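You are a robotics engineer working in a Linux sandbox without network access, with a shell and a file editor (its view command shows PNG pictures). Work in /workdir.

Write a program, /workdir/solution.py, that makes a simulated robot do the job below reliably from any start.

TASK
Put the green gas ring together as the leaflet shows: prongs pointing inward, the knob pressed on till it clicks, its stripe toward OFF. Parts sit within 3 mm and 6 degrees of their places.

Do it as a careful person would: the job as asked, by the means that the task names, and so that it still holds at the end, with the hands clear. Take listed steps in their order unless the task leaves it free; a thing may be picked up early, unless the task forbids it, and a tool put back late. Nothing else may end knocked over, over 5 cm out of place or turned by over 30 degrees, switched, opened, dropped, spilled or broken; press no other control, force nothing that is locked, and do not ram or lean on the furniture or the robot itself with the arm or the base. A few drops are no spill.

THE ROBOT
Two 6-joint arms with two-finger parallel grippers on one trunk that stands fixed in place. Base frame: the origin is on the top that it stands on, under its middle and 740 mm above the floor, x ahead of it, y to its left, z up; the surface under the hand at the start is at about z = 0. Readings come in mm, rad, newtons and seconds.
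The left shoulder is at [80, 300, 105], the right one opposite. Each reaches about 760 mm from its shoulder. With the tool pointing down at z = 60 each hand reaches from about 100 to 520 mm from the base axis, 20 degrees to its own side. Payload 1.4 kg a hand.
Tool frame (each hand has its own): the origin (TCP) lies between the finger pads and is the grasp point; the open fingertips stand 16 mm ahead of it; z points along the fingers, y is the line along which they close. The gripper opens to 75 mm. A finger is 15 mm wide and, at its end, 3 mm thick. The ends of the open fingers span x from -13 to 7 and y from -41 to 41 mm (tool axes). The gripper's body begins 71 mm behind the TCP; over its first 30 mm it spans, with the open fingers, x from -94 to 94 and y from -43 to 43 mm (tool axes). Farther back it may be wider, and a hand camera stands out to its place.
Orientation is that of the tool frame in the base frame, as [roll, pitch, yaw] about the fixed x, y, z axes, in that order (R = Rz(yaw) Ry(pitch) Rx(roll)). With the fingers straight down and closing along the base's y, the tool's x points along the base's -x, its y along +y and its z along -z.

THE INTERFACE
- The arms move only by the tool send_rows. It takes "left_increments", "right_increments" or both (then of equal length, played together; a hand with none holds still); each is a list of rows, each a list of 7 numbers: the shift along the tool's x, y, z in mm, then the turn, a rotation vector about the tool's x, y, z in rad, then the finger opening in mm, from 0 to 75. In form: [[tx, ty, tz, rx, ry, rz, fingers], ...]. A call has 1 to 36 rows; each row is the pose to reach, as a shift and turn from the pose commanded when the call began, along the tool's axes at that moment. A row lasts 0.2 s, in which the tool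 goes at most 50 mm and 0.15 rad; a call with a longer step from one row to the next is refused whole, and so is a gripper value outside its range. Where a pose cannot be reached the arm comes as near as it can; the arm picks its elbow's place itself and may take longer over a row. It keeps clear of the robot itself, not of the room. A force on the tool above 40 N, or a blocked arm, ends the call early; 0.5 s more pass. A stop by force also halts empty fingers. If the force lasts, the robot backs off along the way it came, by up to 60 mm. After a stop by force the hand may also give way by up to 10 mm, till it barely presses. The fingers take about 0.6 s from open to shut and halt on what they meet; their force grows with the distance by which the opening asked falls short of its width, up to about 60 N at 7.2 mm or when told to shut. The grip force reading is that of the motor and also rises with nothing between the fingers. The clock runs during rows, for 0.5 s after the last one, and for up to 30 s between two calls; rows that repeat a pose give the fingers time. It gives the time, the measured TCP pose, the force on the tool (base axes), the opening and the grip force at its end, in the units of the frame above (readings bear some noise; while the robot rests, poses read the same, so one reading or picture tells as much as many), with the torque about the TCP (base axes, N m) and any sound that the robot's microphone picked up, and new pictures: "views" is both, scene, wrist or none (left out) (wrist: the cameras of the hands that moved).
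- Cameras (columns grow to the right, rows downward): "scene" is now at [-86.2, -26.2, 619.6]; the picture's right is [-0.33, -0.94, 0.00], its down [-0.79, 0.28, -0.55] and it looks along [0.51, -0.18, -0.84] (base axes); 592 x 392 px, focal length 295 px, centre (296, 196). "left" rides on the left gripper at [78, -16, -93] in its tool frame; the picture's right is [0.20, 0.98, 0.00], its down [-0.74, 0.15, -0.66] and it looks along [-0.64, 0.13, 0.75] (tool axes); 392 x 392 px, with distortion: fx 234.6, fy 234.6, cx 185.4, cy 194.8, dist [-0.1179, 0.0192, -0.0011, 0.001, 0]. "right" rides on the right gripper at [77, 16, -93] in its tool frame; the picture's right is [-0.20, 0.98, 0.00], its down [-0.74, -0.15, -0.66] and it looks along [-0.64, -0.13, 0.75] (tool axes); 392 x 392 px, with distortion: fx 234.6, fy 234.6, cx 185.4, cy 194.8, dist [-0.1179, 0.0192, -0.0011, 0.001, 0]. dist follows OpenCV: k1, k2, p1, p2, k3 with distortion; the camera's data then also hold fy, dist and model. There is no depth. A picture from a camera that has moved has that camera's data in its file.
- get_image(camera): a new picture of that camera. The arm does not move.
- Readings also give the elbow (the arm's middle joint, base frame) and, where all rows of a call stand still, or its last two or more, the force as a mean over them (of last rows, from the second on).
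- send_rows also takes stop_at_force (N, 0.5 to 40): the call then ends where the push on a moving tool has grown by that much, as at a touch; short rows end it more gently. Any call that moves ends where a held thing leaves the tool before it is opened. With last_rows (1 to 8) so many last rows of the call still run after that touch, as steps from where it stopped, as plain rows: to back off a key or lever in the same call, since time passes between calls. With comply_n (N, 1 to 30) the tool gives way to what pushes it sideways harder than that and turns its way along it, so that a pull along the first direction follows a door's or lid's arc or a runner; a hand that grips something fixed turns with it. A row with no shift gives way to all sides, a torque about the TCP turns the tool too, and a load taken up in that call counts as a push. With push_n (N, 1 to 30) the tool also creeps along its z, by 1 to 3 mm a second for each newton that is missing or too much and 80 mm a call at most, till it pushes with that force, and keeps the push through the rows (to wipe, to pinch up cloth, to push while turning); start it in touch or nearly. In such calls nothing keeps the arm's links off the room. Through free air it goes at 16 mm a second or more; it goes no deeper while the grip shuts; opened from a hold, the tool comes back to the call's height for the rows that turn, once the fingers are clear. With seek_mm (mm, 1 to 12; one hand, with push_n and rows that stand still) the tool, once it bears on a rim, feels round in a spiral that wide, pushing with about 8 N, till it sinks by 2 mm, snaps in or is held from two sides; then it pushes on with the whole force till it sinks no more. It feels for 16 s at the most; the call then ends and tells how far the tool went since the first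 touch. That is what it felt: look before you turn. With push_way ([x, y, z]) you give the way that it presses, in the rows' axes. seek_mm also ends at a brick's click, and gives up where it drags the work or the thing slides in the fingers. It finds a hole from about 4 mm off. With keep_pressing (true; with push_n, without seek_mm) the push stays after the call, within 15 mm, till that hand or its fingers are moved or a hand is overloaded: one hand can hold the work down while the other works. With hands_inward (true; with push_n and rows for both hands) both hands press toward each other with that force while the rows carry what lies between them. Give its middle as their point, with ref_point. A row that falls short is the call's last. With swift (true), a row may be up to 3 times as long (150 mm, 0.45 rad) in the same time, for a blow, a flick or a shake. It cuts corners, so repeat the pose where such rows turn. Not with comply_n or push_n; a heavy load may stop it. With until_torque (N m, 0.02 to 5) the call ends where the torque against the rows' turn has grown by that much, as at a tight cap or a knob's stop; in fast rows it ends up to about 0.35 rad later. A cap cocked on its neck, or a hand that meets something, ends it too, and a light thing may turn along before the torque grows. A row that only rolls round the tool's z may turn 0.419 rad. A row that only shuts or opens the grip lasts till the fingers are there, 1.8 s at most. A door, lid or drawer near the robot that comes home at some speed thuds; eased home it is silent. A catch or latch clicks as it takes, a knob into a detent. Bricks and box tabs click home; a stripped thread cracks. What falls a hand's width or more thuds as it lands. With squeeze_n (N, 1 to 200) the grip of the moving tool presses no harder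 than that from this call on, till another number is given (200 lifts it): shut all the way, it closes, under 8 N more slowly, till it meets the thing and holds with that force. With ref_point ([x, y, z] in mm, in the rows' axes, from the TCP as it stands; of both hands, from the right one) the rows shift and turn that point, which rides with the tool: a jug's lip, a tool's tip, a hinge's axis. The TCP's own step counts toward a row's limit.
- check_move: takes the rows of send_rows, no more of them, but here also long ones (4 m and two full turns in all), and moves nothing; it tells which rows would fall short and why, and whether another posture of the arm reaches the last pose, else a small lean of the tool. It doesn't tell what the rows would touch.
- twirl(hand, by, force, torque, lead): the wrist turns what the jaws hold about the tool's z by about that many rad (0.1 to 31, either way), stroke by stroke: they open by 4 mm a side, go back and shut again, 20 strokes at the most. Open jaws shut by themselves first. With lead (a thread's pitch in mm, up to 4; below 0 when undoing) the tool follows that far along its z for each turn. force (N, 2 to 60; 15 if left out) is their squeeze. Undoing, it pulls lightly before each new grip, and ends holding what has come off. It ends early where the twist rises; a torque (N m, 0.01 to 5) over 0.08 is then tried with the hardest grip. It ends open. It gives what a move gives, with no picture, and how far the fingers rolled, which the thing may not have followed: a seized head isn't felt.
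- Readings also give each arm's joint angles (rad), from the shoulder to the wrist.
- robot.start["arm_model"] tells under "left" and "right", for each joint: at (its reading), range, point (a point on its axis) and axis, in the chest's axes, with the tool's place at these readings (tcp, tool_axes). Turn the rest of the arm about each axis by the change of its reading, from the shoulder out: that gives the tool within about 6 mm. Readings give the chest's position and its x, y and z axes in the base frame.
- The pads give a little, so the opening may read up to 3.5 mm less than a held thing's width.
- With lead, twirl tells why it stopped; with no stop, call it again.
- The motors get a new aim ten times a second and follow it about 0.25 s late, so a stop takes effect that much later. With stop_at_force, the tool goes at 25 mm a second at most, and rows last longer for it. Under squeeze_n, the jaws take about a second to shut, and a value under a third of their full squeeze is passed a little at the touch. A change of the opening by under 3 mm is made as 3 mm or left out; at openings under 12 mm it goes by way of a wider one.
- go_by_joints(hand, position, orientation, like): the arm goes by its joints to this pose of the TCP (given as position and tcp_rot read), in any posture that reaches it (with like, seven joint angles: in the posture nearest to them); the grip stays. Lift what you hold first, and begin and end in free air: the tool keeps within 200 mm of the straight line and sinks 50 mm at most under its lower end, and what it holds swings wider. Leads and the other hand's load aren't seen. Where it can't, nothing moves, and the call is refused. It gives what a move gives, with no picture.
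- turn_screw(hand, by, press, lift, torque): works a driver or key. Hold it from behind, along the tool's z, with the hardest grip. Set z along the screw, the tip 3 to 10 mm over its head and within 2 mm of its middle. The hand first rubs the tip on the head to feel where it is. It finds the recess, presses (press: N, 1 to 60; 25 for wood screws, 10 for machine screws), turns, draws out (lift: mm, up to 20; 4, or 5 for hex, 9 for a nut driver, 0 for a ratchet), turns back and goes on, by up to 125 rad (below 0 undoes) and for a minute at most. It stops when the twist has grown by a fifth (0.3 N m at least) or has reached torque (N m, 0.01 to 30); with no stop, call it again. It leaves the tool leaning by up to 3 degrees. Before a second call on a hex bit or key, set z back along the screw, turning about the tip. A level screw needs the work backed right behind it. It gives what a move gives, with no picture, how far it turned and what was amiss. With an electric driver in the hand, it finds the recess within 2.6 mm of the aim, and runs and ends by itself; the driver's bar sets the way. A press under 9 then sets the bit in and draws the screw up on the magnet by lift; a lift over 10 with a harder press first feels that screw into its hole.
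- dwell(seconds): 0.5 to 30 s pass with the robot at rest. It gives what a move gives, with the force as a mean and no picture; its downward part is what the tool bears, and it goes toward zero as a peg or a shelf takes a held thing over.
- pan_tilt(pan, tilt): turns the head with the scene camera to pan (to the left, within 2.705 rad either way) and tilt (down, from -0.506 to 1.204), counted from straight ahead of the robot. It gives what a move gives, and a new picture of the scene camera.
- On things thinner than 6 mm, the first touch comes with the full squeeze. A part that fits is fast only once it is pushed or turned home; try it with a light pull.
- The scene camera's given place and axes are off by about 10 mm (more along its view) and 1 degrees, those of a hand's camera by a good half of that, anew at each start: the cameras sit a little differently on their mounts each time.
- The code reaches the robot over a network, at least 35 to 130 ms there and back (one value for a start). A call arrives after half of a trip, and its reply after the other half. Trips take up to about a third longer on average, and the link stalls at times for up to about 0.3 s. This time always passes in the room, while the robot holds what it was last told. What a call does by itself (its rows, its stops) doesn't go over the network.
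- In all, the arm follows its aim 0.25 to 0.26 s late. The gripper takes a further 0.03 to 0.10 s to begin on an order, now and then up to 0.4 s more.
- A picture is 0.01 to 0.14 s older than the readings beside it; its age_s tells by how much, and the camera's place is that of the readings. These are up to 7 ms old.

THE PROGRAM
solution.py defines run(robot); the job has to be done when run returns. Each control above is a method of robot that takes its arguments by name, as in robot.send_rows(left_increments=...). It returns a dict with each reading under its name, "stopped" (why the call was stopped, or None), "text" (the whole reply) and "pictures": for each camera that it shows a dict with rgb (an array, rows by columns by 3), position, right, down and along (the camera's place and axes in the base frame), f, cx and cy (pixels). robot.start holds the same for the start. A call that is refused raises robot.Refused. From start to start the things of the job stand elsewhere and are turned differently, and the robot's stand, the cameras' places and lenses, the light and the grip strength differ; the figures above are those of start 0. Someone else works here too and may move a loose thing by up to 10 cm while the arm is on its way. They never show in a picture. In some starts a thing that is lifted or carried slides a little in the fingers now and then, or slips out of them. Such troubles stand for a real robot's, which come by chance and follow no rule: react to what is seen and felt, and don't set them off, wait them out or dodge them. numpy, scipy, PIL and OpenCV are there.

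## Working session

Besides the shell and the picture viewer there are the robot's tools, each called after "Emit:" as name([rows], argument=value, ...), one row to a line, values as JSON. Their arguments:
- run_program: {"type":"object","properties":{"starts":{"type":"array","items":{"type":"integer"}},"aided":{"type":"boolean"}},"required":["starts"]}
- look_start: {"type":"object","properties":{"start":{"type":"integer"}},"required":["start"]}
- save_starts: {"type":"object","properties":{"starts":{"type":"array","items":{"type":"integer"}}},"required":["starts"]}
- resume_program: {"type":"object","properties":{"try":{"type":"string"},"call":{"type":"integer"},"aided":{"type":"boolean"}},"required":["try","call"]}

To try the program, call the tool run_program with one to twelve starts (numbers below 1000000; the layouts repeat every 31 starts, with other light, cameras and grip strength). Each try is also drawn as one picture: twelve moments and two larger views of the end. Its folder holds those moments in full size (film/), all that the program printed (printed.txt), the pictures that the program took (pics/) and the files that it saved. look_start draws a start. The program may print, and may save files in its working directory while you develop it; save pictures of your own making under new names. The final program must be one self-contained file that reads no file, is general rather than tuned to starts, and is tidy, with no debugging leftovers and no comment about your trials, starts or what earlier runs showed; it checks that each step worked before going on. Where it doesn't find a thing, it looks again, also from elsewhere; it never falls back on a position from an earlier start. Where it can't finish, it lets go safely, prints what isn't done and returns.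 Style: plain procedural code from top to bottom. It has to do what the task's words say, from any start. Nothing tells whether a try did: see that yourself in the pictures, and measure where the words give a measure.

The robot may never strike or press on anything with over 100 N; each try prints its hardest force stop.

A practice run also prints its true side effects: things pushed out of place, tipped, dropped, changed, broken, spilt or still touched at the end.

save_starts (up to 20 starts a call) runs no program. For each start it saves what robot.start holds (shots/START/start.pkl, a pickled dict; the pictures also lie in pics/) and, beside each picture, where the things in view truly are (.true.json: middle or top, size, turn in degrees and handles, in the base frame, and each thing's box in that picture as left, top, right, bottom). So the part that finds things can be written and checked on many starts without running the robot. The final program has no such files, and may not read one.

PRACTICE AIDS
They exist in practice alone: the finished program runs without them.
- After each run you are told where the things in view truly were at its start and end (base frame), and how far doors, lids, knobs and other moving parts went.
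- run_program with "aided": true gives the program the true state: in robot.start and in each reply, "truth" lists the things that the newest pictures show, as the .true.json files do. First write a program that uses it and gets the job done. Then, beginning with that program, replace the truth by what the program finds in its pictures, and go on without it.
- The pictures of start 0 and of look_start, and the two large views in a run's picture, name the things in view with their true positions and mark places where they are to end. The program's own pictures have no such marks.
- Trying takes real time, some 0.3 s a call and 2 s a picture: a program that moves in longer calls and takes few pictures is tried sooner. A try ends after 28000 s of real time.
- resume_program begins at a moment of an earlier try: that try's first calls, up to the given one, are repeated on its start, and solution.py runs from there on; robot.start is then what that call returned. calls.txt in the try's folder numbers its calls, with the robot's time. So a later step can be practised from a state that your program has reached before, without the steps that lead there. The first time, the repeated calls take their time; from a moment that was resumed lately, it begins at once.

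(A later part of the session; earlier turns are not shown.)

```bash
cd /workdir; cat src/h_move.py src/j_plan.py
```

```text
# ---------------------------------------------------------------------------
# Moving
# ---------------------------------------------------------------------------

OUTWARD, BACKWARD = -1.15, -2.2

now = {}


class Setback(Exception):
    """A step did not go as it should."""


class Lost(Setback):
    """A thing is not where it was."""

    def __init__(self, name):
        super().__init__(f"lost sight of the {name}")
        self.name = name


class Hopeless(Exception):
    """The job cannot be finished."""


def call(control, **arguments):
    """Uses one of the robot's controls and keeps its reply as the newest reading."""
    try:
        now["reading"] = getattr(now["robot"], control)(**arguments)
    except now["robot"].Refused as refusal:
        raise Setback(f"{control} was refused: {refusal}") from None
    now["snaps"] += "snap" in str(now["reading"].get("heard"))
    return now["reading"]


def reading(hand, name):
    return now["reading"][f"{hand}_{name}"]


def measured(hand):
    return pose(reading(hand, "position"), Rotation.from_euler("xyz", reading(hand, "tcp_rot")).as_matrix())


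def joints(hand):
    return inverse(hand, measured(hand))


def tool(hand):
    return true_tool(hand, joints(hand))


def aim_for(hand, T):
    """The reading at which the tool truly is at T."""
    return forward(hand, joints_for(hand, T))


def take_aim(hand):
    """Makes the commanded pose a known one: that where the tool is."""
    now["aim"][hand] = measured(hand)
    with suppress(Setback):
        call("go_by_joints", hand=hand, position=list(map(float, reading(hand, "position"))),
             orientation=list(map(float, reading(hand, "tcp_rot"))))


def rows_to(hand, aims):
    rows, last = [], np.zeros(3)
    for T in aims:
        twist = twist_to(now["aim"][hand], T)
        last = min(twist[3:], twist[3:] - 2 * np.pi * unit(twist[3:]), key=lambda turn: norm(turn - last))
        rows.append([*map(float, twist[:3]), *map(float, last), now["opening"][hand]])
    return {f"{hand}_increments": rows}


def in_reach(hand, aims):
    """Asks the robot whether it can go through these poses without meeting itself."""
    some = [aims[int(i)] for i in np.linspace(0, len(aims) - 1, min(len(aims), 36)).round()]
    try:
        now["why"] = now["robot"].check_move(**rows_to(hand, some))["text"]
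        return "every row is in reach" in now["why"]
    except now["robot"].Refused as e:
        now["why"] = str(e)
        return False


def move(hand, aims):
    """Plays poses as rows."""
    while aims:
        count = next((i for i, T in enumerate(aims[:36]) if norm(twist_to(now["aim"][hand], T)[3:]) > 2), 36)
        part, aims = aims[:count], aims[count:]
        reply = call("send_rows", **rows_to(hand, part))
        now["aim"][hand] = part[-1]
        if reply["stopped"] or "out of reach" in reply["text"]:
            take_aim(hand)
            if reply["stopped"]:
                raise Setback(f"the {hand} arm was stopped: {reply['stopped']}")
            return


def line(A, B, mm=12.0):
    twist = twist_to(A, B)
    count = int(max(norm(twist[:3]) / mm, norm(twist[3:]) / 0.08)) + 1
    return [nudge(A, twist * (i + 1) / count) for i in range(count)]


def set_fingers(hand, opening):
    now["opening"][hand] = float(opening)
    move(hand, [now["aim"][hand]] * 4)


def joint_steps(hand, postures, mm=30.0):
    """Postures along straight lines in joint space, near enough together to be rows."""
    steps = [postures[0]]
    for a, b in zip(postures, postures[1:]):
        tools = [forward(hand, q) for q in np.linspace(a, b, 7)]
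        twists = np.array([twist_to(A, B) for A, B in zip(tools, tools[1:])])
        count = int(6 * max(norm(twists[:, :3]).max() / mm, norm(twists[:, 3:]).max() / 0.125)) + 1
        steps += list(np.linspace(a, b, count + 1)[1:])
    return steps


def raised(hand, q, mm):
    """The tool that much higher: straight up, or swung up from the shoulder where the wrist cannot follow."""
    T = forward(hand, q)
    higher = inverse(hand, pose(mm * UP) @ T)
    return higher if leeway(higher) > 0.03 else q - np.array([0, mm / max(norm((T[:3, 3] - foot(hand))[:2]), 200), 0, 0, 0, 0])


def high_posture(turn, roll=0.0):
    return np.array([turn, -0.1, 1.6, 1.3, np.pi / 2, roll])


def folded_posture(turn, roll=0.0):
    return np.array([turn, -0.6, 1.97, 1.5, np.pi / 2, roll])


def upright_posture(turn):
    return np.array([turn, 0.0, 1.0, 1.5, np.pi / 2, 0.0])


def travel_boxes():
    """The obstacles and the layer in which loose things lie."""
    return [*obstacles.values(), box(np.eye(4), [-2000, -2000, -100], [2000, 2000, 45])]


def span(hand):
    return max(reading(hand, "gripper_width"), now["opening"][hand])


def carried_balls(hand):
    """The gripper and its load, which may have slid down unseen."""
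    balls = [gripper_balls(hand, span(hand)), tip_balls(span(hand))]
    if hand in now["held"]:
        balls += [shape_balls(now["held"][hand]["shape"], now["held"][hand]["pose"] @ pose(-slid * UP)) for slid in (0, 12)]
    return np.vstack(balls)


def ways(hand, goal):
    """Ways to a posture that keep 20 mm from everything, or gain that gap as they leave their ends; short ones first."""
    start, balls, boxes = inverse(hand, now["aim"][hand]), carried_balls(hand), travel_boxes()

    def detours(q):
        up = raised(hand, q, 40)
        return [[], [up], [raised(hand, q, 90)], [up, high_posture(q[0], q[5])], [up, high_posture(0.6 * q[0], q[5])],
                [raised(hand, q, 60), high_posture(q[0])], [up, folded_posture(q[0])], [folded_posture(q[0])],
                [up, raised(hand, q, 90) * [0.7, 1, 1, 1, 1, 1]]]

    candidates = [[start, *out, *back[::-1], goal] for out in detours(start) for back in detours(goal)]
    for postures in sorted(candidates, key=lambda c: (np.abs(np.diff(c, axis=0)) @ [1, 1, 1, 0.5, 0.5, 0.3]).sum()):
        if any(leeway(q) < 0.01 for q in postures[1:]):
            continue
        steps = joint_steps(hand, postures)
        aims = [forward(hand, q) for q in steps]
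        gone = np.r_[0, np.cumsum(norm(np.diff([T[:3, 3] for T in aims], axis=0)))][:, None]
        found = np.array([np.r_[arm_gaps(hand, q, balls, boxes), fold_gap(hand, q, span(hand)) + 20] for q in steps])
        if (found + 2 > np.minimum(20, np.minimum(found[0] + 0.15 * gone, found[-1] + 0.15 * (gone[-1] - gone)))).all():
            yield aims[1:]


def can_stand(hand, *poses):
    """Asks the robot whether the tool could come down through these poses."""
    aims = [aim_for(hand, T) for T in poses]
    return any(in_reach(hand, way + aims) for way in islice(ways(hand, raised(hand, joints_for(hand, poses[0]), 25)), 2))


def travel(hand, goal, then=()):
    """Goes to a posture, if there is a way and the poses that are to follow are in reach too."""
    for aims in islice(ways(hand, goal), 3):
        if in_reach(hand, aims) and (not then or in_reach(hand, aims[::3] + aims[-1:] + list(then))):
            move(hand, line(now["aim"][hand], aims[0], 15)[:-1] + aims + aims[-1:])
            return True
    return False


def rest(hand, goal):
    return np.abs(inverse(hand, now["aim"][hand]) - goal).max() < 0.03 or travel(hand, goal)


def park(hand):
    """Takes the arm out of the other one's way: high up and outward where there is room for that, else folded."""
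    upright = [upright_posture(turn) for turn in (OUTWARD, BACKWARD)]
    roomy = [q for q in upright if arm_gaps(hand, q, carried_balls(hand), travel_boxes()).min() > 40]
    return any(rest(hand, q) for q in [*roomy[:1], folded_posture(OUTWARD)])


def lift(hand):
    q = inverse(hand, now["aim"][hand])
    aims = [forward(hand, p) for p in joint_steps(hand, [q, raised(hand, q, 15), raised(hand, q, 35)], 5)[1:]]
    if in_reach(hand, aims):
        move(hand, aims)


def snap(hand):
    shot = dict(now["robot"].get_image(camera=hand)["pictures"][hand], hand=hand, joints=joints(hand),
                opening=reading(hand, "gripper_width"))
    return dict(shot, free=beside_fingers(shot))


def without_load(shot):
    """The same picture with the pixels of the held part left out."""
    held = now["held"].get(shot["hand"])
    if held is None:
        return shot
    return dict(shot, free=shot["free"] & ~covered(shot, held["shape"], inv(mount(shot["hand"])) @ held["pose"]))


def viewpoints(hand, point, distance, seed=0, along=np.zeros(3)):
    """Postures from which the hand's camera has a point in its clear upper half, good ones first; best along the given line."""
    rng, ray = np.random.default_rng(seed), unit(np.array([0, -0.33, 1]))
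    balls, boxes, rated = carried_balls(hand), travel_boxes(), []
    for _ in range(400):
        lean, far = rng.uniform(-0.5, 0.5), distance * rng.uniform(0.9, 1.6)
        R = rot([*rng.normal(0, 0.15, 2), 0]) @ rz(rng.uniform(-np.pi, np.pi)) @ ry(lean) @ DOWN
        q = joints_for(hand, pose(point - R @ apply(mount(hand), far * ray), R))
        sightline = R @ mount(hand)[:3, :3] @ ray
        glare = max(0.5 - np.arccos(-UP @ sightline), 0)
        if leeway(q) > 0.06 and arm_gaps(hand, q, balls, boxes)[:-1].min() > 25 and fold_gap(hand, q, span(hand)) > 10:
            rated.append((far / distance + 0.5 * max(-lean, 0) + glare - 1.5 * min(abs(along @ sightline), 0.7), q))
    return [q for _, q in sorted(rated, key=lambda r: r[0])]


# ---------------------------------------------------------------------------
# The kit, and the choice of hand, grip and halfway stops
# ---------------------------------------------------------------------------

PRONG_THICKNESS, LEG_WIDTH = 6, 21.6
TILTS = (0, 8, 16, 23, 29, 34, 39, -10, -19, -27, -34)


def grips(tips, clear, width, opening, turns=(0,), tilts=TILTS, x=0, cost=0, frame=np.eye(4)):
    """Tool poses in a part's frame: the fingertips that high, the tool tilted about the line along which they close.

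    clear is the rise that frees the open fingers.
    """
    return [dict(pose=frame @ pose([x, 0, tips + 6 * np.cos(tilt) + 7 * abs(np.sin(tilt))], rz(turn) @ ry(-tilt) @ DOWN)
                 @ pose([0, 0, -10]), clear=clear, width=width, opening=opening, cost=cost + 3 * tilt ** 2)
            for turn in np.multiply(turns, DEG) for tilt in np.multiply(tilts, DEG)]


def kind(shape, grips, entry, seats, round=True):
    """entry is how deep the part goes into its seat."""
    return dict(shape=shape, grips=grips, entry=entry, seats=seats, round=round)


KINDS = {
    "dish": kind(dish_shape(), grips(0, 24, 3, 26, (0, 180), frame=pose([0, 60.6, 6], rx(-14 * DEG))), 17, [pose([0, 0, 56.8])]),
    "head": kind(head_shape(), grips(5, 33, 54, 74) + grips(5, 33, 54, 64, cost=1), 12.5, [pose([0, 0, 61.5])]),
    "ring": kind(ring_shape(), grips(3, 22, 54, 74) + grips(3, 22, 54, 64, cost=1), 6, [pose([0, 0, 86.5])]),
    "cap": kind(cap_shape(), grips(3, 24, 57, 75) + grips(3, 24, 57, 66, cost=1), 6.7, [pose([0, 0, 93.7])]),
    "prong": kind(prong_shape(), grips(30, 46, PRONG_THICKNESS, 30, (0, 180), x=1)
                  + grips(46, 30, PRONG_THICKNESS, 30, (0, 180), TILTS + (46, 53), x=1, cost=1.5)
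                  + grips(50, 30, 62, 75, (90, -90), x=20.1, cost=13.5), 15,
                  [T @ pose([0, 0, 56.5], rz(np.pi)) for T in SOCKETS], False),
    "knob": kind(knob_shape(), grips(12.5, 30, 10.4, 32, (0, 180)) + grips(14.5, 30, 10.4, 32, (0, 180), (45, 49))
                 + grips(2, 30, 33.6, 52, range(0, 360, 20), TILTS + (44,), cost=2.5), 10,
                 [pose([SPINDLE_X, 0, 59.5])], False),
}

# A prong may lie anyhow: it is then taken by its faces from any side, or across its leg. On the table it rests
# on its foot, on its foot and the tip of its arm, on its back, or on either face.
ODD_GRIPS = [grip for z, angle in product((29, 42, 55), range(0, 360, 10))
             for grip in grips(-6, 45, PRONG_THICKNESS, 20, (0, 180), [0], cost=2 + abs(z - 42) / 8, frame=pose([1, 0, z], ry(angle * DEG)))]
ODD_GRIPS += [grip for z, face in product((29, 42), (-90, 90))
              for grip in grips(-2.4, 25, LEG_WIDTH, 38, (-90, 90), (-37, -30, -18, 0, 18, 30, 37), cost=4 + (42 - z) / 8,
                                frame=pose([0, 0, z], rx(face * DEG)))]
PRONG_RESTS = [np.eye(3), ry(57.7 * DEG), ry(-np.pi / 2), rx(np.pi / 2), rx(-np.pi / 2)]

BASES = {"stove": stove_shape(), "rack": rack_shape(), "leaflet": leaflet_shape()}

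PRONGS = [f"prong {k}" for k in range(4)]
ORDER = ["dish", "head", "ring", "cap", *PRONGS, "knob"]

things = {}


def note(name, T, on=None):
    """Records where a thing is: T is in the frame of the stove or rack that it is on, else in the base frame."""
    things[name] = dict(pose=T, on=on)
    obstacles.pop((name, "perhaps"), None)
    now["last place"][name] = where(name)[:3, 3] * [1, 1, 0]
    for each in [name] + [n for n in things if things[n]["on"] == name]:
        low, high = bounds(shape_of(each))
        pad = [0, 5, 0] if each.startswith("prong") else 0
        obstacles[each] = box(where(each), low - pad, high + pad)


def forget(name):
    now["amiss"].discard(name)
    things.pop(name, None)
    obstacles.pop(name, None)


def kind_of(name):
    return KINDS[name.split()[0]]


def shape_of(name):
    return BASES[name] if name in BASES else kind_of(name)["shape"]


def radius_of(name):
    return bounds(shape_of(name))[1][1]


def in_room(site):
    return where(site["on"]) @ site["pose"] if site["on"] else site["pose"]


def where(name):
    return in_room(things[name])


def on_stove(name):
    return name in things and things[name]["on"] == "stove"


def seated(name):
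    return on_stove(name) and name not in now["amiss"]


def loaded(base, but=None, weight=1.0):
    """The shape of the stove or rack with all that is on it; the edges of that load count with the given weight."""
    shape = joined([BASES[base]] + [moved(shape_of(n), t["pose"]) for n, t in things.items() if t["on"] == base and n != but],
                   mix=BASES[base]["mix"])
    shape["edges"][len(BASES[base]["edges"]):, 14] *= weight
    return shape


def rise_at(name, site, grip):
    return max(grip["clear"], kind_of(name)["entry"] + 10 if site["on"] else 0) * UP


def relief(name, T):
    """A function that gives the height of points near T over all else that stands there, which counts as 2 mm wider."""
    corner, heights = T[:2, 3] - 200, np.zeros((400, 400), np.float32)
    near = [n for n in things if n not in (name, "leaflet") and n in obstacles and gaps(T[None, :3, 3], 0, [obstacles[n]])[0] < 150]
    triangles = [triangle for n in near for triangle in apply(where(n), shape_of(n)["triangles"])]
    for triangle in sorted(triangles, key=lambda triangle: triangle[:, 2].max()):
        cv2.fillConvexPoly(heights, (triangle[:, :2] - corner)[:, ::-1].round().astype(np.int32), triangle[:, 2].max())
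    heights = maximum_filter(heights, 5)
    return lambda points: points[:, 2] - map_coordinates(heights, (points[:, :2] - corner).T, order=0)


def fingers_fit(height_over, hold, grip):
    """Whether the fingers can come down and shut. Across a leg that lies flat they reach down to what is under it."""
    points = np.vstack([fingers_shape(opening)["edges"][:, :3] for opening in (grip["opening"], grip["width"])])
    return height_over(apply(hold, points)).min() > (-1 if grip["width"] == LEG_WIDTH else 2.5)


def stances(hand, name, site, grips, caution):
    """For each grip, the (cost, turn of the part) pairs with which the hand can take or leave a part at a site."""
    T, boxes = in_room(site), [b for n, b in obstacles.items() if n != name]
    beside = [b for n, b in obstacles.items() if n not in (name, "table", site["on"])
              and not (site["on"] and n in things and things[n]["on"] == site["on"])]
    turns = np.arange(0, 360, 12) * DEG if kind_of(name)["round"] else [0.0]
    if name == "dish" and site["on"]:
        turns = [turn for turn in turns if abs(wrap(4 * turn)) < 100 * DEG]
    height_over = relief(name, T) if name.startswith("prong") and not site["on"] else None
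    result, least = [], 0.005 + 0.007 * caution
    for grip in grips:
        result.append([])
        for turn in turns:
            hold = T @ pose(R=rz(turn)) @ grip["pose"]
            if (hold[2, 2] > -0.4 or leeway(q := joints_for(hand, hold)) < least
                    or leeway(above := joints_for(hand, pose(rise_at(name, site, grip)) @ hold)) < least):
                continue
            fold = min(fold_gap(hand, q, grip["opening"]), fold_gap(hand, above, grip["opening"])) + 9 - 6 * caution
            if height_over:
                gap = fingers_fit(height_over, hold, grip) and arm_gaps(hand, q, gripper_balls(hand), boxes).min()
            else:
                tips = tip_balls(grip["opening"])
                gap = min(arm_gaps(hand, q, gripper_balls(hand, grip["opening"]), boxes).min(),
                          gaps(apply(hold, tips[:, :3]), tips[:, 3], beside).min())
            if gap > 1 + 3 * caution and fold > 1:
                strain = 0.04 / min(leeway(q), leeway(above))
                result[-1].append((1.5 * strain + strain ** 3 + 8 / gap + 20 / fold + 0.05 * q[5] ** 2, turn))
        result[-1].sort()
    return result


def grip_cost(hand, grip):
    """A grip that has failed costs more, and so, a little, do all others of that hand."""
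    return 5 + grip["cost"] + sum(2 if g is grip else 0.3 for h, g in now["failed grips"] if h == hand)


def all_stances(name, site, grips):
    """For each hand and grip, the stances for taking a part at a site and those for leaving it there."""
    leaves = [found for hand in SIDE for found in stances(hand, name, site, grips, now["caution"])]
    on_edge = abs(in_room(site)[2, 1]) < 0.6
    return [[] if on_edge and grip["width"] == LEG_WIDTH else found for grip, found in zip(grips * 2, leaves)], leaves


def legs(grips, source, target):
    """The ways to carry a part between two sites, which are given by their stances; cheap ones first."""
    found = [dict(cost=cost + leaves[0][0] + grip_cost(hand, grip), hand=hand, grip=grip, turn=turn, last_turn=leaves[0][1])
             for (hand, grip), takes, leaves in zip(product(SIDE, grips), source[0], target[1])
             if leaves for cost, turn in takes]
    return sorted(found, key=lambda leg: leg["cost"])


def leg_costs(grips, options):
    """What the cheapest leg costs from each site to each other one."""
    takes, leaves = (np.array([[found[0][0] if found else np.inf for found in option[k]] for option in options]) for k in (0, 1))
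    return (takes[:, None] + leaves + [grip_cost(hand, grip) for hand, grip in product(SIDE, grips)]).min(2)


def bare_sites(name, middle):
    """Places among the kit, near a point, where a part can be set down, to be taken again with another hand or grip."""
    boxes = [b for n, b in obstacles.items() if n not in (name, "table")] + BODY
    bare = cv2.convexHull(np.vstack(room["kit"])[:, :2].astype(np.float32))
    radius, chosen = np.ptp(bounds(shape_of(name)), axis=0).max() / 2, []
    for p in sorted(grid_round(middle, 450, 30) + 10 * UP, key=lambda p: norm(p - middle)):
        if (all(norm(p - c) > 80 for c in chosen) and gaps(p[None], radius + 30, boxes).min() > 0
                and cv2.pointPolygonTest(bare, tuple(p[:2]), True) > radius):
            chosen.append(p)
    rests = PRONG_RESTS if name.startswith("prong") else [np.eye(3)]
    yaws = [0] if kind_of(name)["round"] else np.arange(0, 360, 45) * DEG
    sites = []
    for R in rests:
        low, high = bounds(moved(shape_of(name), pose(R=R)))
        rest = pose(-np.r_[(low + high)[:2] / 2, low[2]], R)
        sites += [dict(pose=flat(p[0], p[1], yaw) @ rest, on=None) for p in chosen[:4 if len(rests) > 1 else 8] for yaw in yaws]
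    return sites


def plan_part(name):
    """The part, the next site on its way to its seat, and the legs that lead there."""
    seat = min(kind_of(name)["seats"], key=lambda T: norm((where("stove") @ T - where(name))[:3, 3]))
    sites, grips = [things[name], dict(pose=seat, on="stove")], kind_of(name)["grips"]
    options = [all_stances(name, site, grips) for site in sites]
    if leg_costs(grips, options)[0, 1] > 13 and name not in PRONGS:
        sites += bare_sites(name, (where(name) + in_room(sites[1]))[:3, 3] / 2)
        options += [all_stances(name, site, grips) for site in sites[2:]]
    costs, before = dijkstra(leg_costs(grips, options), indices=0, return_predecessors=True)
    if np.isinf(costs[1]):
        now["caution"] /= 2
        raise Setback(f"the {name} is out of reach") if things[name]["on"] else Lost(name)
    end = 1
    while before[end] > 0:
        end = before[end]
    return name, sites[end], legs(grips, options[0], options[end])


def free_sites():
    """The sockets of the stove and the slots of the rack that no prong stands in."""
    sites = [dict(pose=T, on="stove") for T in KINDS["prong"]["seats"]] + [dict(pose=T, on="rack") for T in SLOTS]
    return [site for site in sites if site["on"] in things
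            and all(norm((in_room(site) - where(name))[:3, 3]) > 20 for name in PRONGS if name in obstacles)]


def plan_prong():
    """The same for the prongs, which may stop at any free slot or socket; the socket that is hardest to serve comes first."""
    known, free, grips = [name for name in PRONGS if name in obstacles], free_sites(), KINDS["prong"]["grips"]
    lying = [name for name in known if not things[name]["on"]]
    if lying:
        free, grips = free + bare_sites("prong", where(lying[0])[:3, 3]), grips + ODD_GRIPS
    options = [all_stances(name, things[name], grips) for name in known] + [all_stances("prong", site, grips) for site in free]
    waiting = [i for i, name in enumerate(known) if not seated(name)]
    steps = leg_costs(grips, options)
    steps[:, [i for i, name in enumerate(known) if seated(name)]] -= 3
    steps[:, [i for i, name in enumerate(known) if name in lying]] = np.inf
    costs, before, _ = dijkstra(steps, indices=waiting, return_predecessors=True, min_only=True)
    ends = [i for i, site in enumerate(free, len(known)) if site["on"] == "stove" and costs[i] < np.inf]
    if not ends:
        now["caution"] /= 2
        raise Lost(lying[0]) if lying else Setback("the prongs are out of reach")
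    end = max(ends, key=lambda i: costs[i])
    while before[end] >= len(known):
        end = before[end]
    return known[before[end]], free[end - len(known)], legs(grips, options[before[end]], options[end])
```

```bash
cd /workdir; cat src/k_a_prong.py src/k_hand.py
```

```text
# ---------------------------------------------------------------------------
# How a prong sits in the fingers. The camera sees it edge on, where only its corners show how far it has slid
# ---------------------------------------------------------------------------

SLID, STRAYED, PITCHED = np.meshgrid(np.arange(-3, 22.1, 0.5), np.arange(-4, 4.1, 0.5), np.arange(-6, 6.1, 0.5) * DEG, indexing="ij")
SLIDES = SLID[:, 0, 0]
CORNER_WEIGHTS = (3.5, 3.5, 1.5, 2, 2, 1.5, 1.5)
CORNER_X, CORNER_Z = np.meshgrid(np.arange(-10, 10.1, 0.5), np.arange(-28, 9.1, 0.5), indexing="ij")


def bell(*deviations):
    return np.exp(-0.5 * sum(d * d for d in deviations))


def corner_map(shot, T, slid, k, rim):
    """The log odds that corner k of the prong at T (camera frame) is shifted by CORNER_X and CORNER_Z; None if it is hidden.

    A corner shows as a step in brightness across the prong's thickness, with even iron on its inner side.
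    """
    corner, lowered = PRONG_OUTLINE[k], T @ pose(-slid * UP)
    eye = inv(lowered)[[0, 2], 3]
    ends = [PRONG_OUTLINE[(k + s) % 7] for s in (-1, 1)
            if unit(eye - corner) @ (s * unit(PRONG_OUTLINE[(k + s) % 7] - corner)[::-1] * [1, -1]) > 0.08]
    across = np.linspace(-2, 2, 5)
    across = across[~hidden(apply(lowered, [(corner[0], y, corner[1]) for y in across]), apply(lowered, shape_of("prong")["triangles"]))]
    if not ends or len(across) < 2:
        return None
    x, z = corner[0] + CORNER_X, corner[1] + CORNER_Z
    if corner[1] == 0:
        x, z = x + 0.6 * np.sign(corner[0]) * np.clip(rim - z, -1, 1), np.maximum(z, rim)
    X = apply(T, np.stack(np.broadcast_arrays(x[..., None], across, z[..., None]), -1)).reshape(-1, 3)
    seen = np.float32(~hidden(X, shot["fingers"]) & in_picture(shot, X)).reshape(-1, len(across))
    uv, ways = project(shot, X), [np.diff(project(shot, apply(lowered, [(p[0], 0, p[1]) for p in (corner, end)])), axis=0) for end in ends]

    def profile(way, pixels):
        colours = sample(shot["smooth"], uv[:, None] + unit(way) * pixels[:, None]).reshape(*seen.shape, len(pixels), 3)
        return (colours * seen[..., None, None]).sum(1) / np.maximum(seen.sum(1), 1)[:, None, None]

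    inside = np.array([profile(way, np.linspace(1.6, np.clip(norm(way[0]) - 1.2, 1.7, 7), 5)) for way in ways])
    tone = np.log((inside.mean((0, 2)) + 4) / (shot["iron"] + 4))
    over = profile(max(ways, key=norm), np.arange(-2.25, 2.3, 0.75))
    steps = ((over[:, 2:] - over[:, :-2]) ** 2).sum(2)
    merit = (bell(np.maximum(tone.mean(1) - 0.3, 0) / 0.15, (tone[:, 2] - tone[:, 0]) / 0.15)
             * steps[:, 2] / (steps[:, 2] + 4 * inside.var(2).sum(2).mean(0) + 100) * steps[:, 2] / (steps.max(1) + 1e-6))
    merit = gaussian_filter(maximum_filter(merit.reshape(x.shape), (1, 2)), 0.7)
    return np.minimum(seen.sum(1) / 3, 1).reshape(x.shape) * np.log((0.1 + merit) / 0.3)


def slide_evidence(shot, T, pad, slid, rim):
    """The log odds that a picture gives to each way of sitting in the fingers."""
    fingers = moved(fingers_shape(shot["opening"]), inv(mount(shot["hand"])))
    smooth = cv2.GaussianBlur(shot["rgb"].astype(np.float32), (0, 0), 0.5)
    on_fingers = above_gripper() & ~widened(np.uint8(~covered(shot, fingers, np.eye(4), 0)), 3)
    shot = dict(shot, free=above_gripper(), fingers=fingers["triangles"], smooth=smooth, iron=np.median(smooth[on_fingers], axis=0))
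    total = np.zeros(SLID.shape)
    for k, (x, z) in enumerate(PRONG_OUTLINE - pad[[0, 2]]):
        if (odds := corner_map(shot, T, slid, k, rim)) is not None:
            cells = [2 * (STRAYED + z * PITCHED - CORNER_X.min()), 2 * (-SLID - x * PITCHED - CORNER_Z.min())]
            total += CORNER_WEIGHTS[k] * map_coordinates(odds, cells, order=1, mode="nearest")
    return total


def begin_prong(held):
    """Takes the prong's present pose in the fingers as the one from which its slide is counted."""
    held.update(gripped=held["pose"], slid=0.0, chances=bell(SLIDES + 0.5), evidence=None, sure=True)


def follow_prong(shot, held, seat):
    """Updates where the prong sits in the fingers, over a seat (camera frame). What has been felt there outweighs pictures."""
    T, pad = inv(mount(shot["hand"])) @ held["gripped"], apply(inv(held["gripped"]), 10 * UP)
    evidence = slide_evidence(shot, T, pad, held["slid"], SOCKET_DEPTH - (inv(seat) @ T)[2, 3])
    held["looks"] += 1
    loosened = np.maximum(SLID, 0) + held["loosened"]
    usual = bell(STRAYED / (0.5 + 0.05 * loosened), PITCHED / (0.5 + 0.09 * loosened) / DEG)
    usual /= usual.sum((1, 2), keepdims=True)
    before = gaussian_filter(held["chances"] / held["chances"].sum(), 0.6)
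    further = np.cumsum(before) / np.cumsum(before).sum()
    before = bell(SLIDES) if held["felt"] else before + (0.2 if held["looks"] < 3 else 0.04) * further
    chances = before * (usual * np.exp(evidence)).sum((1, 2))
    near = bell((SLIDES - SLIDES[gaussian_filter(chances, 2).argmax()]) / 2.5) * chances
    slid = near @ SLIDES / near.sum()
    if held["evidence"] is not None and abs(slid - held["slid"]) < 2:
        evidence = (evidence + held["evidence"]) / 2
    weights = bell((SLID - slid) / 0.7) * usual * np.exp(evidence)
    strayed, pitched = (np.average(values, weights=weights) for values in (STRAYED, PITCHED))
    shift = pose(pad + [strayed, 0, -slid], ry(pitched)) @ pose(-pad)
    held.update(pose=held["gripped"] @ shift, slid=slid, chances=chances, evidence=evidence,
                sure=chances[np.abs(SLIDES - slid) < 3].sum() > 0.9 * chances.sum())
    trace("   prong", slid, shift[0, 3], pitched / DEG, held["sure"])


# ---------------------------------------------------------------------------
# Taking a part and putting it down, by what the hand's camera shows
# ---------------------------------------------------------------------------

SHIVER = np.array([0.6, 1.3, -1.3, 1.1, 1.1, 1.1]) * DEG
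HOVER, KNOB_PUSH = 4.5, 30
ASIDE = [(0, 0), (0, 0), (2.2, 0), (-2.2, 0), (0, 2), (0, -2)]


def shiver(hand, poses, strengths):
    """Moves through poses with shivering joints, which undoes their friction; their sag is aimed off."""
    aims = []
    for i, (T, strength) in enumerate(zip(poses, strengths)):
        q = np.clip(joints_for(hand, T) + now["sag"][hand], LOWEST, HIGHEST)
        swing = SHIVER * np.minimum(1, np.minimum(q - LOWEST, HIGHEST - q) / np.abs(SHIVER))
        aims.append(forward(hand, q - (-1) ** i * strength * swing * np.clip(fold_gap(hand, q, span(hand)) / 15, 0.4, 1)))
    move(hand, line(now["aim"][hand], aims[0])[:-1] + aims)


def settle(hand, T, mm=0.8, point=(0, 0, 0)):
    """Brings a point of the tool to its place at T with a dying shiver, and learns the sag. False if it stays far off."""
    sag, strengths = now["sag"][hand], np.r_[0, np.linspace(0.9, 0.1, 14), 0, 0]
    for _ in range(4):
        shiver(hand, [T] * len(strengths), strengths)
        now["sag"][hand] = np.clip(now["sag"][hand] + 0.5 * (joints_for(hand, T) - joints(hand)), -1.2 * DEG, 1.2 * DEG)
        miss = apply(T, point) - apply(tool(hand), point)
        trace("     settle", miss, now["sag"][hand] / DEG * [1, 1, 1, DEG, DEG, DEG], leeway(joints_for(hand, T)))
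        if norm(miss * [1, 1, 0.4]) < mm:
            return True
    if norm(miss) > 4.5:
        now["sag"][hand] = sag
    return norm(miss) < 4.5


def slide(hand, shift, mm=4.0):
    """Shifts the tool in a straight line from where it is aimed."""
    T = true_tool(hand, inverse(hand, now["aim"][hand]))
    aims = [aim_for(hand, U) for U in line(T, pose(shift) @ T, mm)]
    move(hand, aims + aims[-1:])


def rack_near(shot, T):
    """The rack's slots look alike: this is T, or a place one slot along that fits the picture clearly better."""
    def merit(y):
        fit = locate(shot, loaded("rack"), inv(camera_of(shot)) @ T @ pose([0, y, 0]), spread(6, 6, 4, 1, 1, 2.5), tries=2)
        return (fit["merit"] if fit else 0) + 0.05 * (y == 0)

    return T @ pose([0, max((0, SLOT_PITCH, -SLOT_PITCH), key=merit), 0])


def see_base(shot, base, afresh=False):
    """Where the stove or the rack is, as this picture shows it. If that is ill known, its own edges have to show clearly."""
    shot, slot = without_load(shot), "stove" if base == "stove" else "loose"
    if base == "rack":
        suppose(slot, rack_near(shot, where("rack")), on_table(6, 2.5))
    if base == "rack" or afresh:
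        fit = sight_standing(shot, slot, loaded(base, weight=0.2), 0.4)
    else:
        fit = sight_standing(shot, slot, loaded(base), 0.23)
    if fit is None:
        raise Lost(base)
    note(base, place_of(slot))
    return camera_of(shot) @ fit["pose"]


def see_thing(shot, name, mm):
    """Where a part is, as this picture shows it, if it is within about mm of where it was."""
    site = things[name]
    if site["on"]:
        return see_base(shot, site["on"]) @ site["pose"]
    tilt, turn = (0.4, 1.5) if name in PRONGS else (0.001, 0.1 if kind_of(name)["round"] else 2 * mm)
    suppose("loose", site["pose"], spread(mm, mm, 3, tilt, tilt, turn))
    fit = sight_standing(shot, "loose", shape_of(name), 0.25 if name in PRONGS else 0.3 + 0.025 * mm)
    if fit is None:
        raise Lost(name)
    note(name, pose([*place_of("loose")[:2, 3], site["pose"][2, 3]], place_of("loose")[:3, :3]))
    if name == "knob" and turned_round(shot, fit["pose"]):
        raise Lost(name)
    return camera_of(shot) @ fit["pose"]


def turned_round(shot, T):
    """Whether the knob at T (camera frame) shows its stripe at the wrong end of the fin."""
    points = np.array([[[(s * x, y, 26.9) for y in np.linspace(-2.5, 2.5, 7)] for x in range(5, 13)] for s in (1, -1)])
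    grey = sample(brightness(shot, shape_of("knob"), 0.6), project(shot, apply(T, points)).reshape(16, 7, 2))
    stripe, plain = np.median(grey.max(1).reshape(2, 8), axis=1)
    return stripe < plain and unit(inv(T)[:3, 3] - 26.9 * UP)[2] > 0.35


def holding(hand):
    return reading(hand, "gripper_width") > 0.45 * now["held"][hand]["grip"]["width"]


def edge_on(held):
    return held["grip"]["width"] == PRONG_THICKNESS


def see_held(hand, site, pressed=False):
    """Updates where the part sits in the hand, and gives the pose of the site under it, from a new picture."""
    held, shot, blockers = now["held"][hand], snap(hand), []
    if not holding(hand):
        raise Setback(f"the {held['name']} has left the fingers")
    base = see_base(shot, site["on"]) if site["on"] else np.eye(4)
    behind = inv(camera_of(shot)) @ base
    if not edge_on(held):
        if site["on"]:
            own = apply(inv(mount(hand)) @ held["pose"], held["shape"]["triangles"])
            shot["free"] = shot["free"] & ~lined(shot, loaded(site["on"]), behind, [own])
            blockers = [apply(behind, loaded(site["on"])["triangles"])]
        follow_part(shot, held, blockers, pressed)
    elif site["on"]:
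        follow_prong(shot, held, behind @ site["pose"])
    return base @ site["pose"]


def follow_part(shot, held, blockers, pressed):
    """Fits the held part where it was in the fingers and farther off; it has slid if that explains the picture better."""
    hand = shot["hand"]
    doubt = held["doubt"] + (in_fingers(held, 0.5, 0.7) if pressed else in_fingers(held, 0.15, 0.15))
    wide = doubt + in_fingers(held, 0.8, 3.5) + spread(0, 0, 5, 0, 0, 0)
    fit, slid = (locate(shot, held["shape"], inv(mount(hand)) @ held["pose"], covariance, blockers) for covariance in (doubt, wide))
    trace("   held", held["name"], *[f["share"] if f else None for f in (fit, slid)])
    if slid and slid["merit"] > max(0.45, fit["share"] + 0.03 if fit else 0):
        trace("SLID", held["name"], twist_to(inv(mount(hand)) @ held["pose"], slid["pose"]))
        fit, doubt = slid, wide
    if fit and fit["merit"] > 0.35:
        held.update(pose=mount(hand) @ fit["pose"], doubt=np.linalg.inv(np.linalg.inv(doubt) + 0.5 * fit["information"]))


def in_fingers(held, mm, degrees):
    """The covariance of a held part's pose, which the pads leave free mainly within their plane."""
    A = adjoint(inv(held["pose"]))
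    across, twist = min(mm, 0.6), min(degrees, 2.5 if held["name"] == "dish" else 1.0)
    return A @ spread(mm, across, mm, twist, degrees, twist) @ A.T


def approach(name, site, choices):
    """Goes to look at a part from above the first of these legs' grips that the robot finds in reach; or gives None."""
    for leg in choices[:8]:
        hand, grip = leg["hand"], leg["grip"]
        park(other(hand))
        set_fingers(hand, grip["opening"])
        hold, leave = (in_room(s) @ pose(R=rz(turn)) @ grip["pose"]
                       for s, turn in ((things[name], leg["turn"]), (site, leg["last_turn"])))
        near = pose(rise_at(name, things[name], grip)) @ hold
        inward = pose(4 * unit((foot(hand) - hold[:3, 3]) * [1, 1, 0]) - 2 * UP)
        if (can_stand(hand, pose(rise_at(name, site, grip)) @ leave, leave)
                and travel(hand, raised(hand, joints_for(hand, near), 35), [aim_for(hand, T) for T in (near, inward @ hold)])):
            return leg
        now["failed grips"].append((hand, grip))
    if len(now["failed grips"]) > 40:
        raise Setback(f"no way to take the {name}")
    return None


def take(name, leg, site):
    hand, grip = leg["hand"], pose(R=rz(leg["turn"])) @ leg["grip"]["pose"]
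    T, rise = where(name), rise_at(name, things[name], leg["grip"])
    for _ in range(4):
        settle(hand, pose(rise) @ T @ grip, 0.8)
        T = see_thing(snap(hand), name, 3)
        miss = twist_to(pose(rise) @ T @ grip, tool(hand))
        if norm(miss[:2]) < 1.2 and norm(miss[3:]) < 1.2 * DEG:
            break
    for _ in range(3):
        shift = (T @ grip)[:3, 3] - tool(hand)[:3, 3]
        if abs(shift[2]) > 0.6:
            slide(hand, shift * [0, 0, 1])
    for _ in range(3):
        T = see_thing(snap(hand), name, 1.5)
        off = twist_to(tool(hand), T @ grip)
        trace("grip", name, off)
        if norm(off[:3]) < 2.4 or norm(off[:3]) > 10:
            break
        settle(hand, T @ grip, 1.2)
    if norm(off[:3]) > 3.5:
        raise Setback(f"the fingers do not come round the {name}")
    set_fingers(hand, 0)
    width = reading(hand, "gripper_width")
    if width < 1.4 or abs(width - leg["grip"]["width"]) > 3.8:
        raise Lost(name)
    inside = nudge(np.eye(4), off * [1, 0, 1, 0, 1, name == "knob" and leg["grip"]["width"] > 20]) @ inv(grip)
    source = things[name]
    held = now["held"][hand] = dict(name=name, shape=shape_of(name), grip=leg["grip"], pose=inside, target=site,
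                                    sites=[site, source] if source["on"] else [site], snaps=now["snaps"],
                                    slid=0.0, sure=True, felt=False, looks=0, loosened=0.0 if source["on"] else 8.0)
    held["doubt"] = in_fingers(held, 1.2, 1.5)
    if edge_on(held):
        begin_prong(held)
    forget(name)
    slide(hand, rise + 3 * UP)
    see_held(hand, source)


def slid_by(held):
    return (inv(held["pose"]) - held["grip"]["pose"])[2, 3]


def hangs_loose(held):
    """Whether a prong has slid so far that it may have swung round in the fingers."""
    return edge_on(held) and slid_by(held) > 15


def carry(hand, site):
    """Brings the held part over a site and gives its place there, turned as suits the arm."""
    held = now["held"][hand]
    name, grip = held["name"], dict(held["grip"], pose=inv(held["pose"]))
    held["felt"] = False
    park(other(hand))
    for _, turn in stances(hand, name, site, [grip], 0)[0][:8]:
        seat = site["pose"] @ pose(R=rz(turn))
        hold = in_room(dict(site, pose=seat)) @ grip["pose"]
        near = pose(rise_at(name, site, grip)) @ hold
        if travel(hand, raised(hand, joints_for(hand, near), 25), [aim_for(hand, T) for T in (near, hold)]):
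            return dict(site, pose=seat)
    raise Setback(f"no way to carry the {name}")


def see_miss(hand, site, pressed=False):
    """The site's pose and how far the held part is from it, as a new picture shows them."""
    seat = see_held(hand, site, pressed)
    return seat, twist_to(seat, tool(hand) @ now["held"][hand]["pose"])


def hover(hand, seat, point, mm):
    """Settles the held part at a point in the seat's frame."""
    inside = now["held"][hand]["pose"]
    return settle(hand, seat @ pose(point) @ inv(inside), mm, inside[:3, 3])


def creep(hand, seat, start, end):
    """Shivers the held part from one point in the seat's frame to another; gives how far from the seat the readings have it."""
    inside = now["held"][hand]["pose"]
    points = [start] * 3 + list(np.linspace(start, end, int(np.clip(abs(end[2] - start[2]) / 0.9, 2, 24)))) + [end] * 3
    shiver(hand, [seat @ pose(point) @ inv(inside) for point in points], [0.6] * (len(points) - 3) + [0.4, 0.2, 0])
    return twist_to(seat, tool(hand) @ inside)


def feel_length(hand, seat, height):
    """Lowers the prong's foot from that height onto the seat's rim, which tells for sure how far it has slid."""
    held = now["held"][hand]
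    hover(hand, seat, [-7, 3.5, height], 2)
    press(hand, 2)
    slid = twist_to(seat, tool(hand) @ held["gripped"])[2] - KINDS["prong"]["entry"]
    trace("FELT", slid, held["slid"])
    slide(hand, (8 if slid > -6 else 24) * UP)
    if slid > -6:
        held.update(pose=held["gripped"] @ pose(-slid * UP), felt=True, loosened=held["loosened"] + max(slid, 0))
        begin_prong(held)
    return slid > -6


def line_up(hand, site):
    """Holds the part just over its place. Gives the place's pose, and whether the part has got there."""
    held = now["held"][hand]
    low = kind_of(held["name"])["entry"] + HOVER
    for look in range(8):
        seat, miss = see_miss(hand, site)
        trace("align", held["name"], miss)
        if held["slid"] > 5:
            if not feel_length(hand, seat, low + 5):
                break
        elif abs(miss[2] - low) < 4 and norm(miss[:2]) < 1.2 + 0.3 * look and norm(miss[3:] * [1, 1, 0.5]) < (0.7 + 0.2 * look) * DEG:
            return seat, True
        elif miss[2] > low + 22 or norm(miss[:2]) > 5 or (look < 2 and miss[2] > low + 5 and not held["sure"]):
            hover(hand, seat, (low + 12) * UP, 3)
        elif not hover(hand, seat, low * UP, 1.2):
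            break
    return seat, False


def press(hand, force, **options):
    """Lowers the tool till it pushes straight down with that force."""
    T = tool(hand)
    way = twist_to(aim_for(hand, T), aim_for(hand, pose(-UP) @ T))[:3]
    call("send_rows", **rows_to(hand, [now["aim"][hand]] * (3 if options else 14)), push_n=force,
         push_way=list(map(float, way)), **options)
    trace("press", now["reading"]["text"].split("\n"), reading(hand, "contact_force"))
    take_aim(hand)


def let_go(hand, site):
    held = now["held"].pop(hand)
    grip = held["grip"]
    set_fingers(hand, min(grip["opening"], grip["width"] + (14 if grip["width"] < 60 else 7)))
    note(held["name"], site["pose"], site["on"])
    if grip["width"] == LEG_WIDTH:
        slide(hand, -18 * tool(hand)[:3, 2])
    slide(hand, (grip["clear"] + 2 - 0.7 * max(slid_by(held), 0)) * UP)


def goes_home(hand, site, seat):
    """Shivers the part into its seat, and presses the knob till it clicks. False if it stays on the rim or does not click."""
    held = now["held"][hand]
    entry = kind_of(held["name"])["entry"]
    miss = (entry + HOVER) * UP
    for depth in (entry - 8, -3):
        miss = creep(hand, seat, miss[:3], [*miss[:2], depth])
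        trace("sink", held["name"], miss)
        if miss[2] > entry - 2:
            break
    if held["name"] == "knob" and miss[2] < 6.5:
        for options in ({"seek_mm": 3}, {}):
            press(hand, KNOB_PUSH, **options)
            if now["snaps"] > held["snaps"]:
                trace("after", "knob", np.zeros(6))
                return True
    if not edge_on(held):
        _, miss = see_miss(hand, site, True)
    trace("after", held["name"], miss)
    return held["name"] != "knob" and miss[2] < 0.45 * entry + 0.5 and norm(miss[:2]) < 6.5 and norm(miss[3:5]) < 7 * DEG


def put(hand, site):
    """Sets the held part down. On the stove or rack it is aimed a little aside after misses."""
    site, held = carry(hand, site), now["held"][hand]
    if not site["on"]:
        see_held(hand, site)
        settle(hand, pose(8 * UP) @ site["pose"] @ inv(held["pose"]), 3)
        press(hand, 2)
        return let_go(hand, site)
    for attempt, aside in enumerate(ASIDE):
        seat, there = line_up(hand, site)
        if there and goes_home(hand, site, seat @ pose([*aside, 0])):
            return let_go(hand, site)
        stuck = twist_to(seat, tool(hand) @ held["pose"])[:3]
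        free = creep(hand, seat, stuck, stuck + (kind_of(held["name"])["entry"] + HOVER) * UP)
        held.update(loosened=held["loosened"] + 1.5, evidence=None)
        if attempt and hangs_loose(held):
            break
        if edge_on(held) and attempt in (0, 3):
            feel_length(hand, seat, free[2])
    raise Setback(f"the {held['name']} does not go into its place")


def see_placed(shot, name, site):
    """The fit of a part at a site on the stove or rack, with how far it is from there; None if that is out of sight."""
    base = inv(camera_of(shot)) @ see_base(shot, site["on"])
    blockers = [apply(base, loaded(site["on"], name)["triangles"])]
    fit = locate(shot, shape_of(name), base @ site["pose"], spread(2, 2, 3, 3, 3, 0.1 if kind_of(name)["round"] else 4), blockers)
    if fit is None or fit["amount"] < 25:
        return None
    fit["miss"] = twist_to(base @ site["pose"], fit["pose"])
    trace("placed", name, fit["share"], int(fit["amount"]), fit["miss"])
    return fit


def check_placed(name, shot):
    """Makes sure that a part sits as it should, looking from elsewhere as long as there is doubt."""
    site, fits = things[name], []
    for look in range(3):
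        shot = shot if shot and not look else look_at_site(name, site)
        if shot and (fit := see_placed(shot, name, site)):
            if fit["share"] > 0.33 and np.abs(fit["miss"][:3]).max() < 3 and norm(fit["miss"][3:5]) < 5 * DEG:
                return
            fits.append(fit)
    if len(fits) < 2:
        return
    best = max(fits, key=lambda fit: fit["share"])
    if best["share"] < 0.33:
        raise Lost(name)
    note(name, nudge(site["pose"], best["miss"] * [1, 1, 1, 0, 0, 0]), site["on"])
    if site["on"] == "stove":
        now["amiss"].add(name)
    raise Setback(f"the {name} does not sit right")
```

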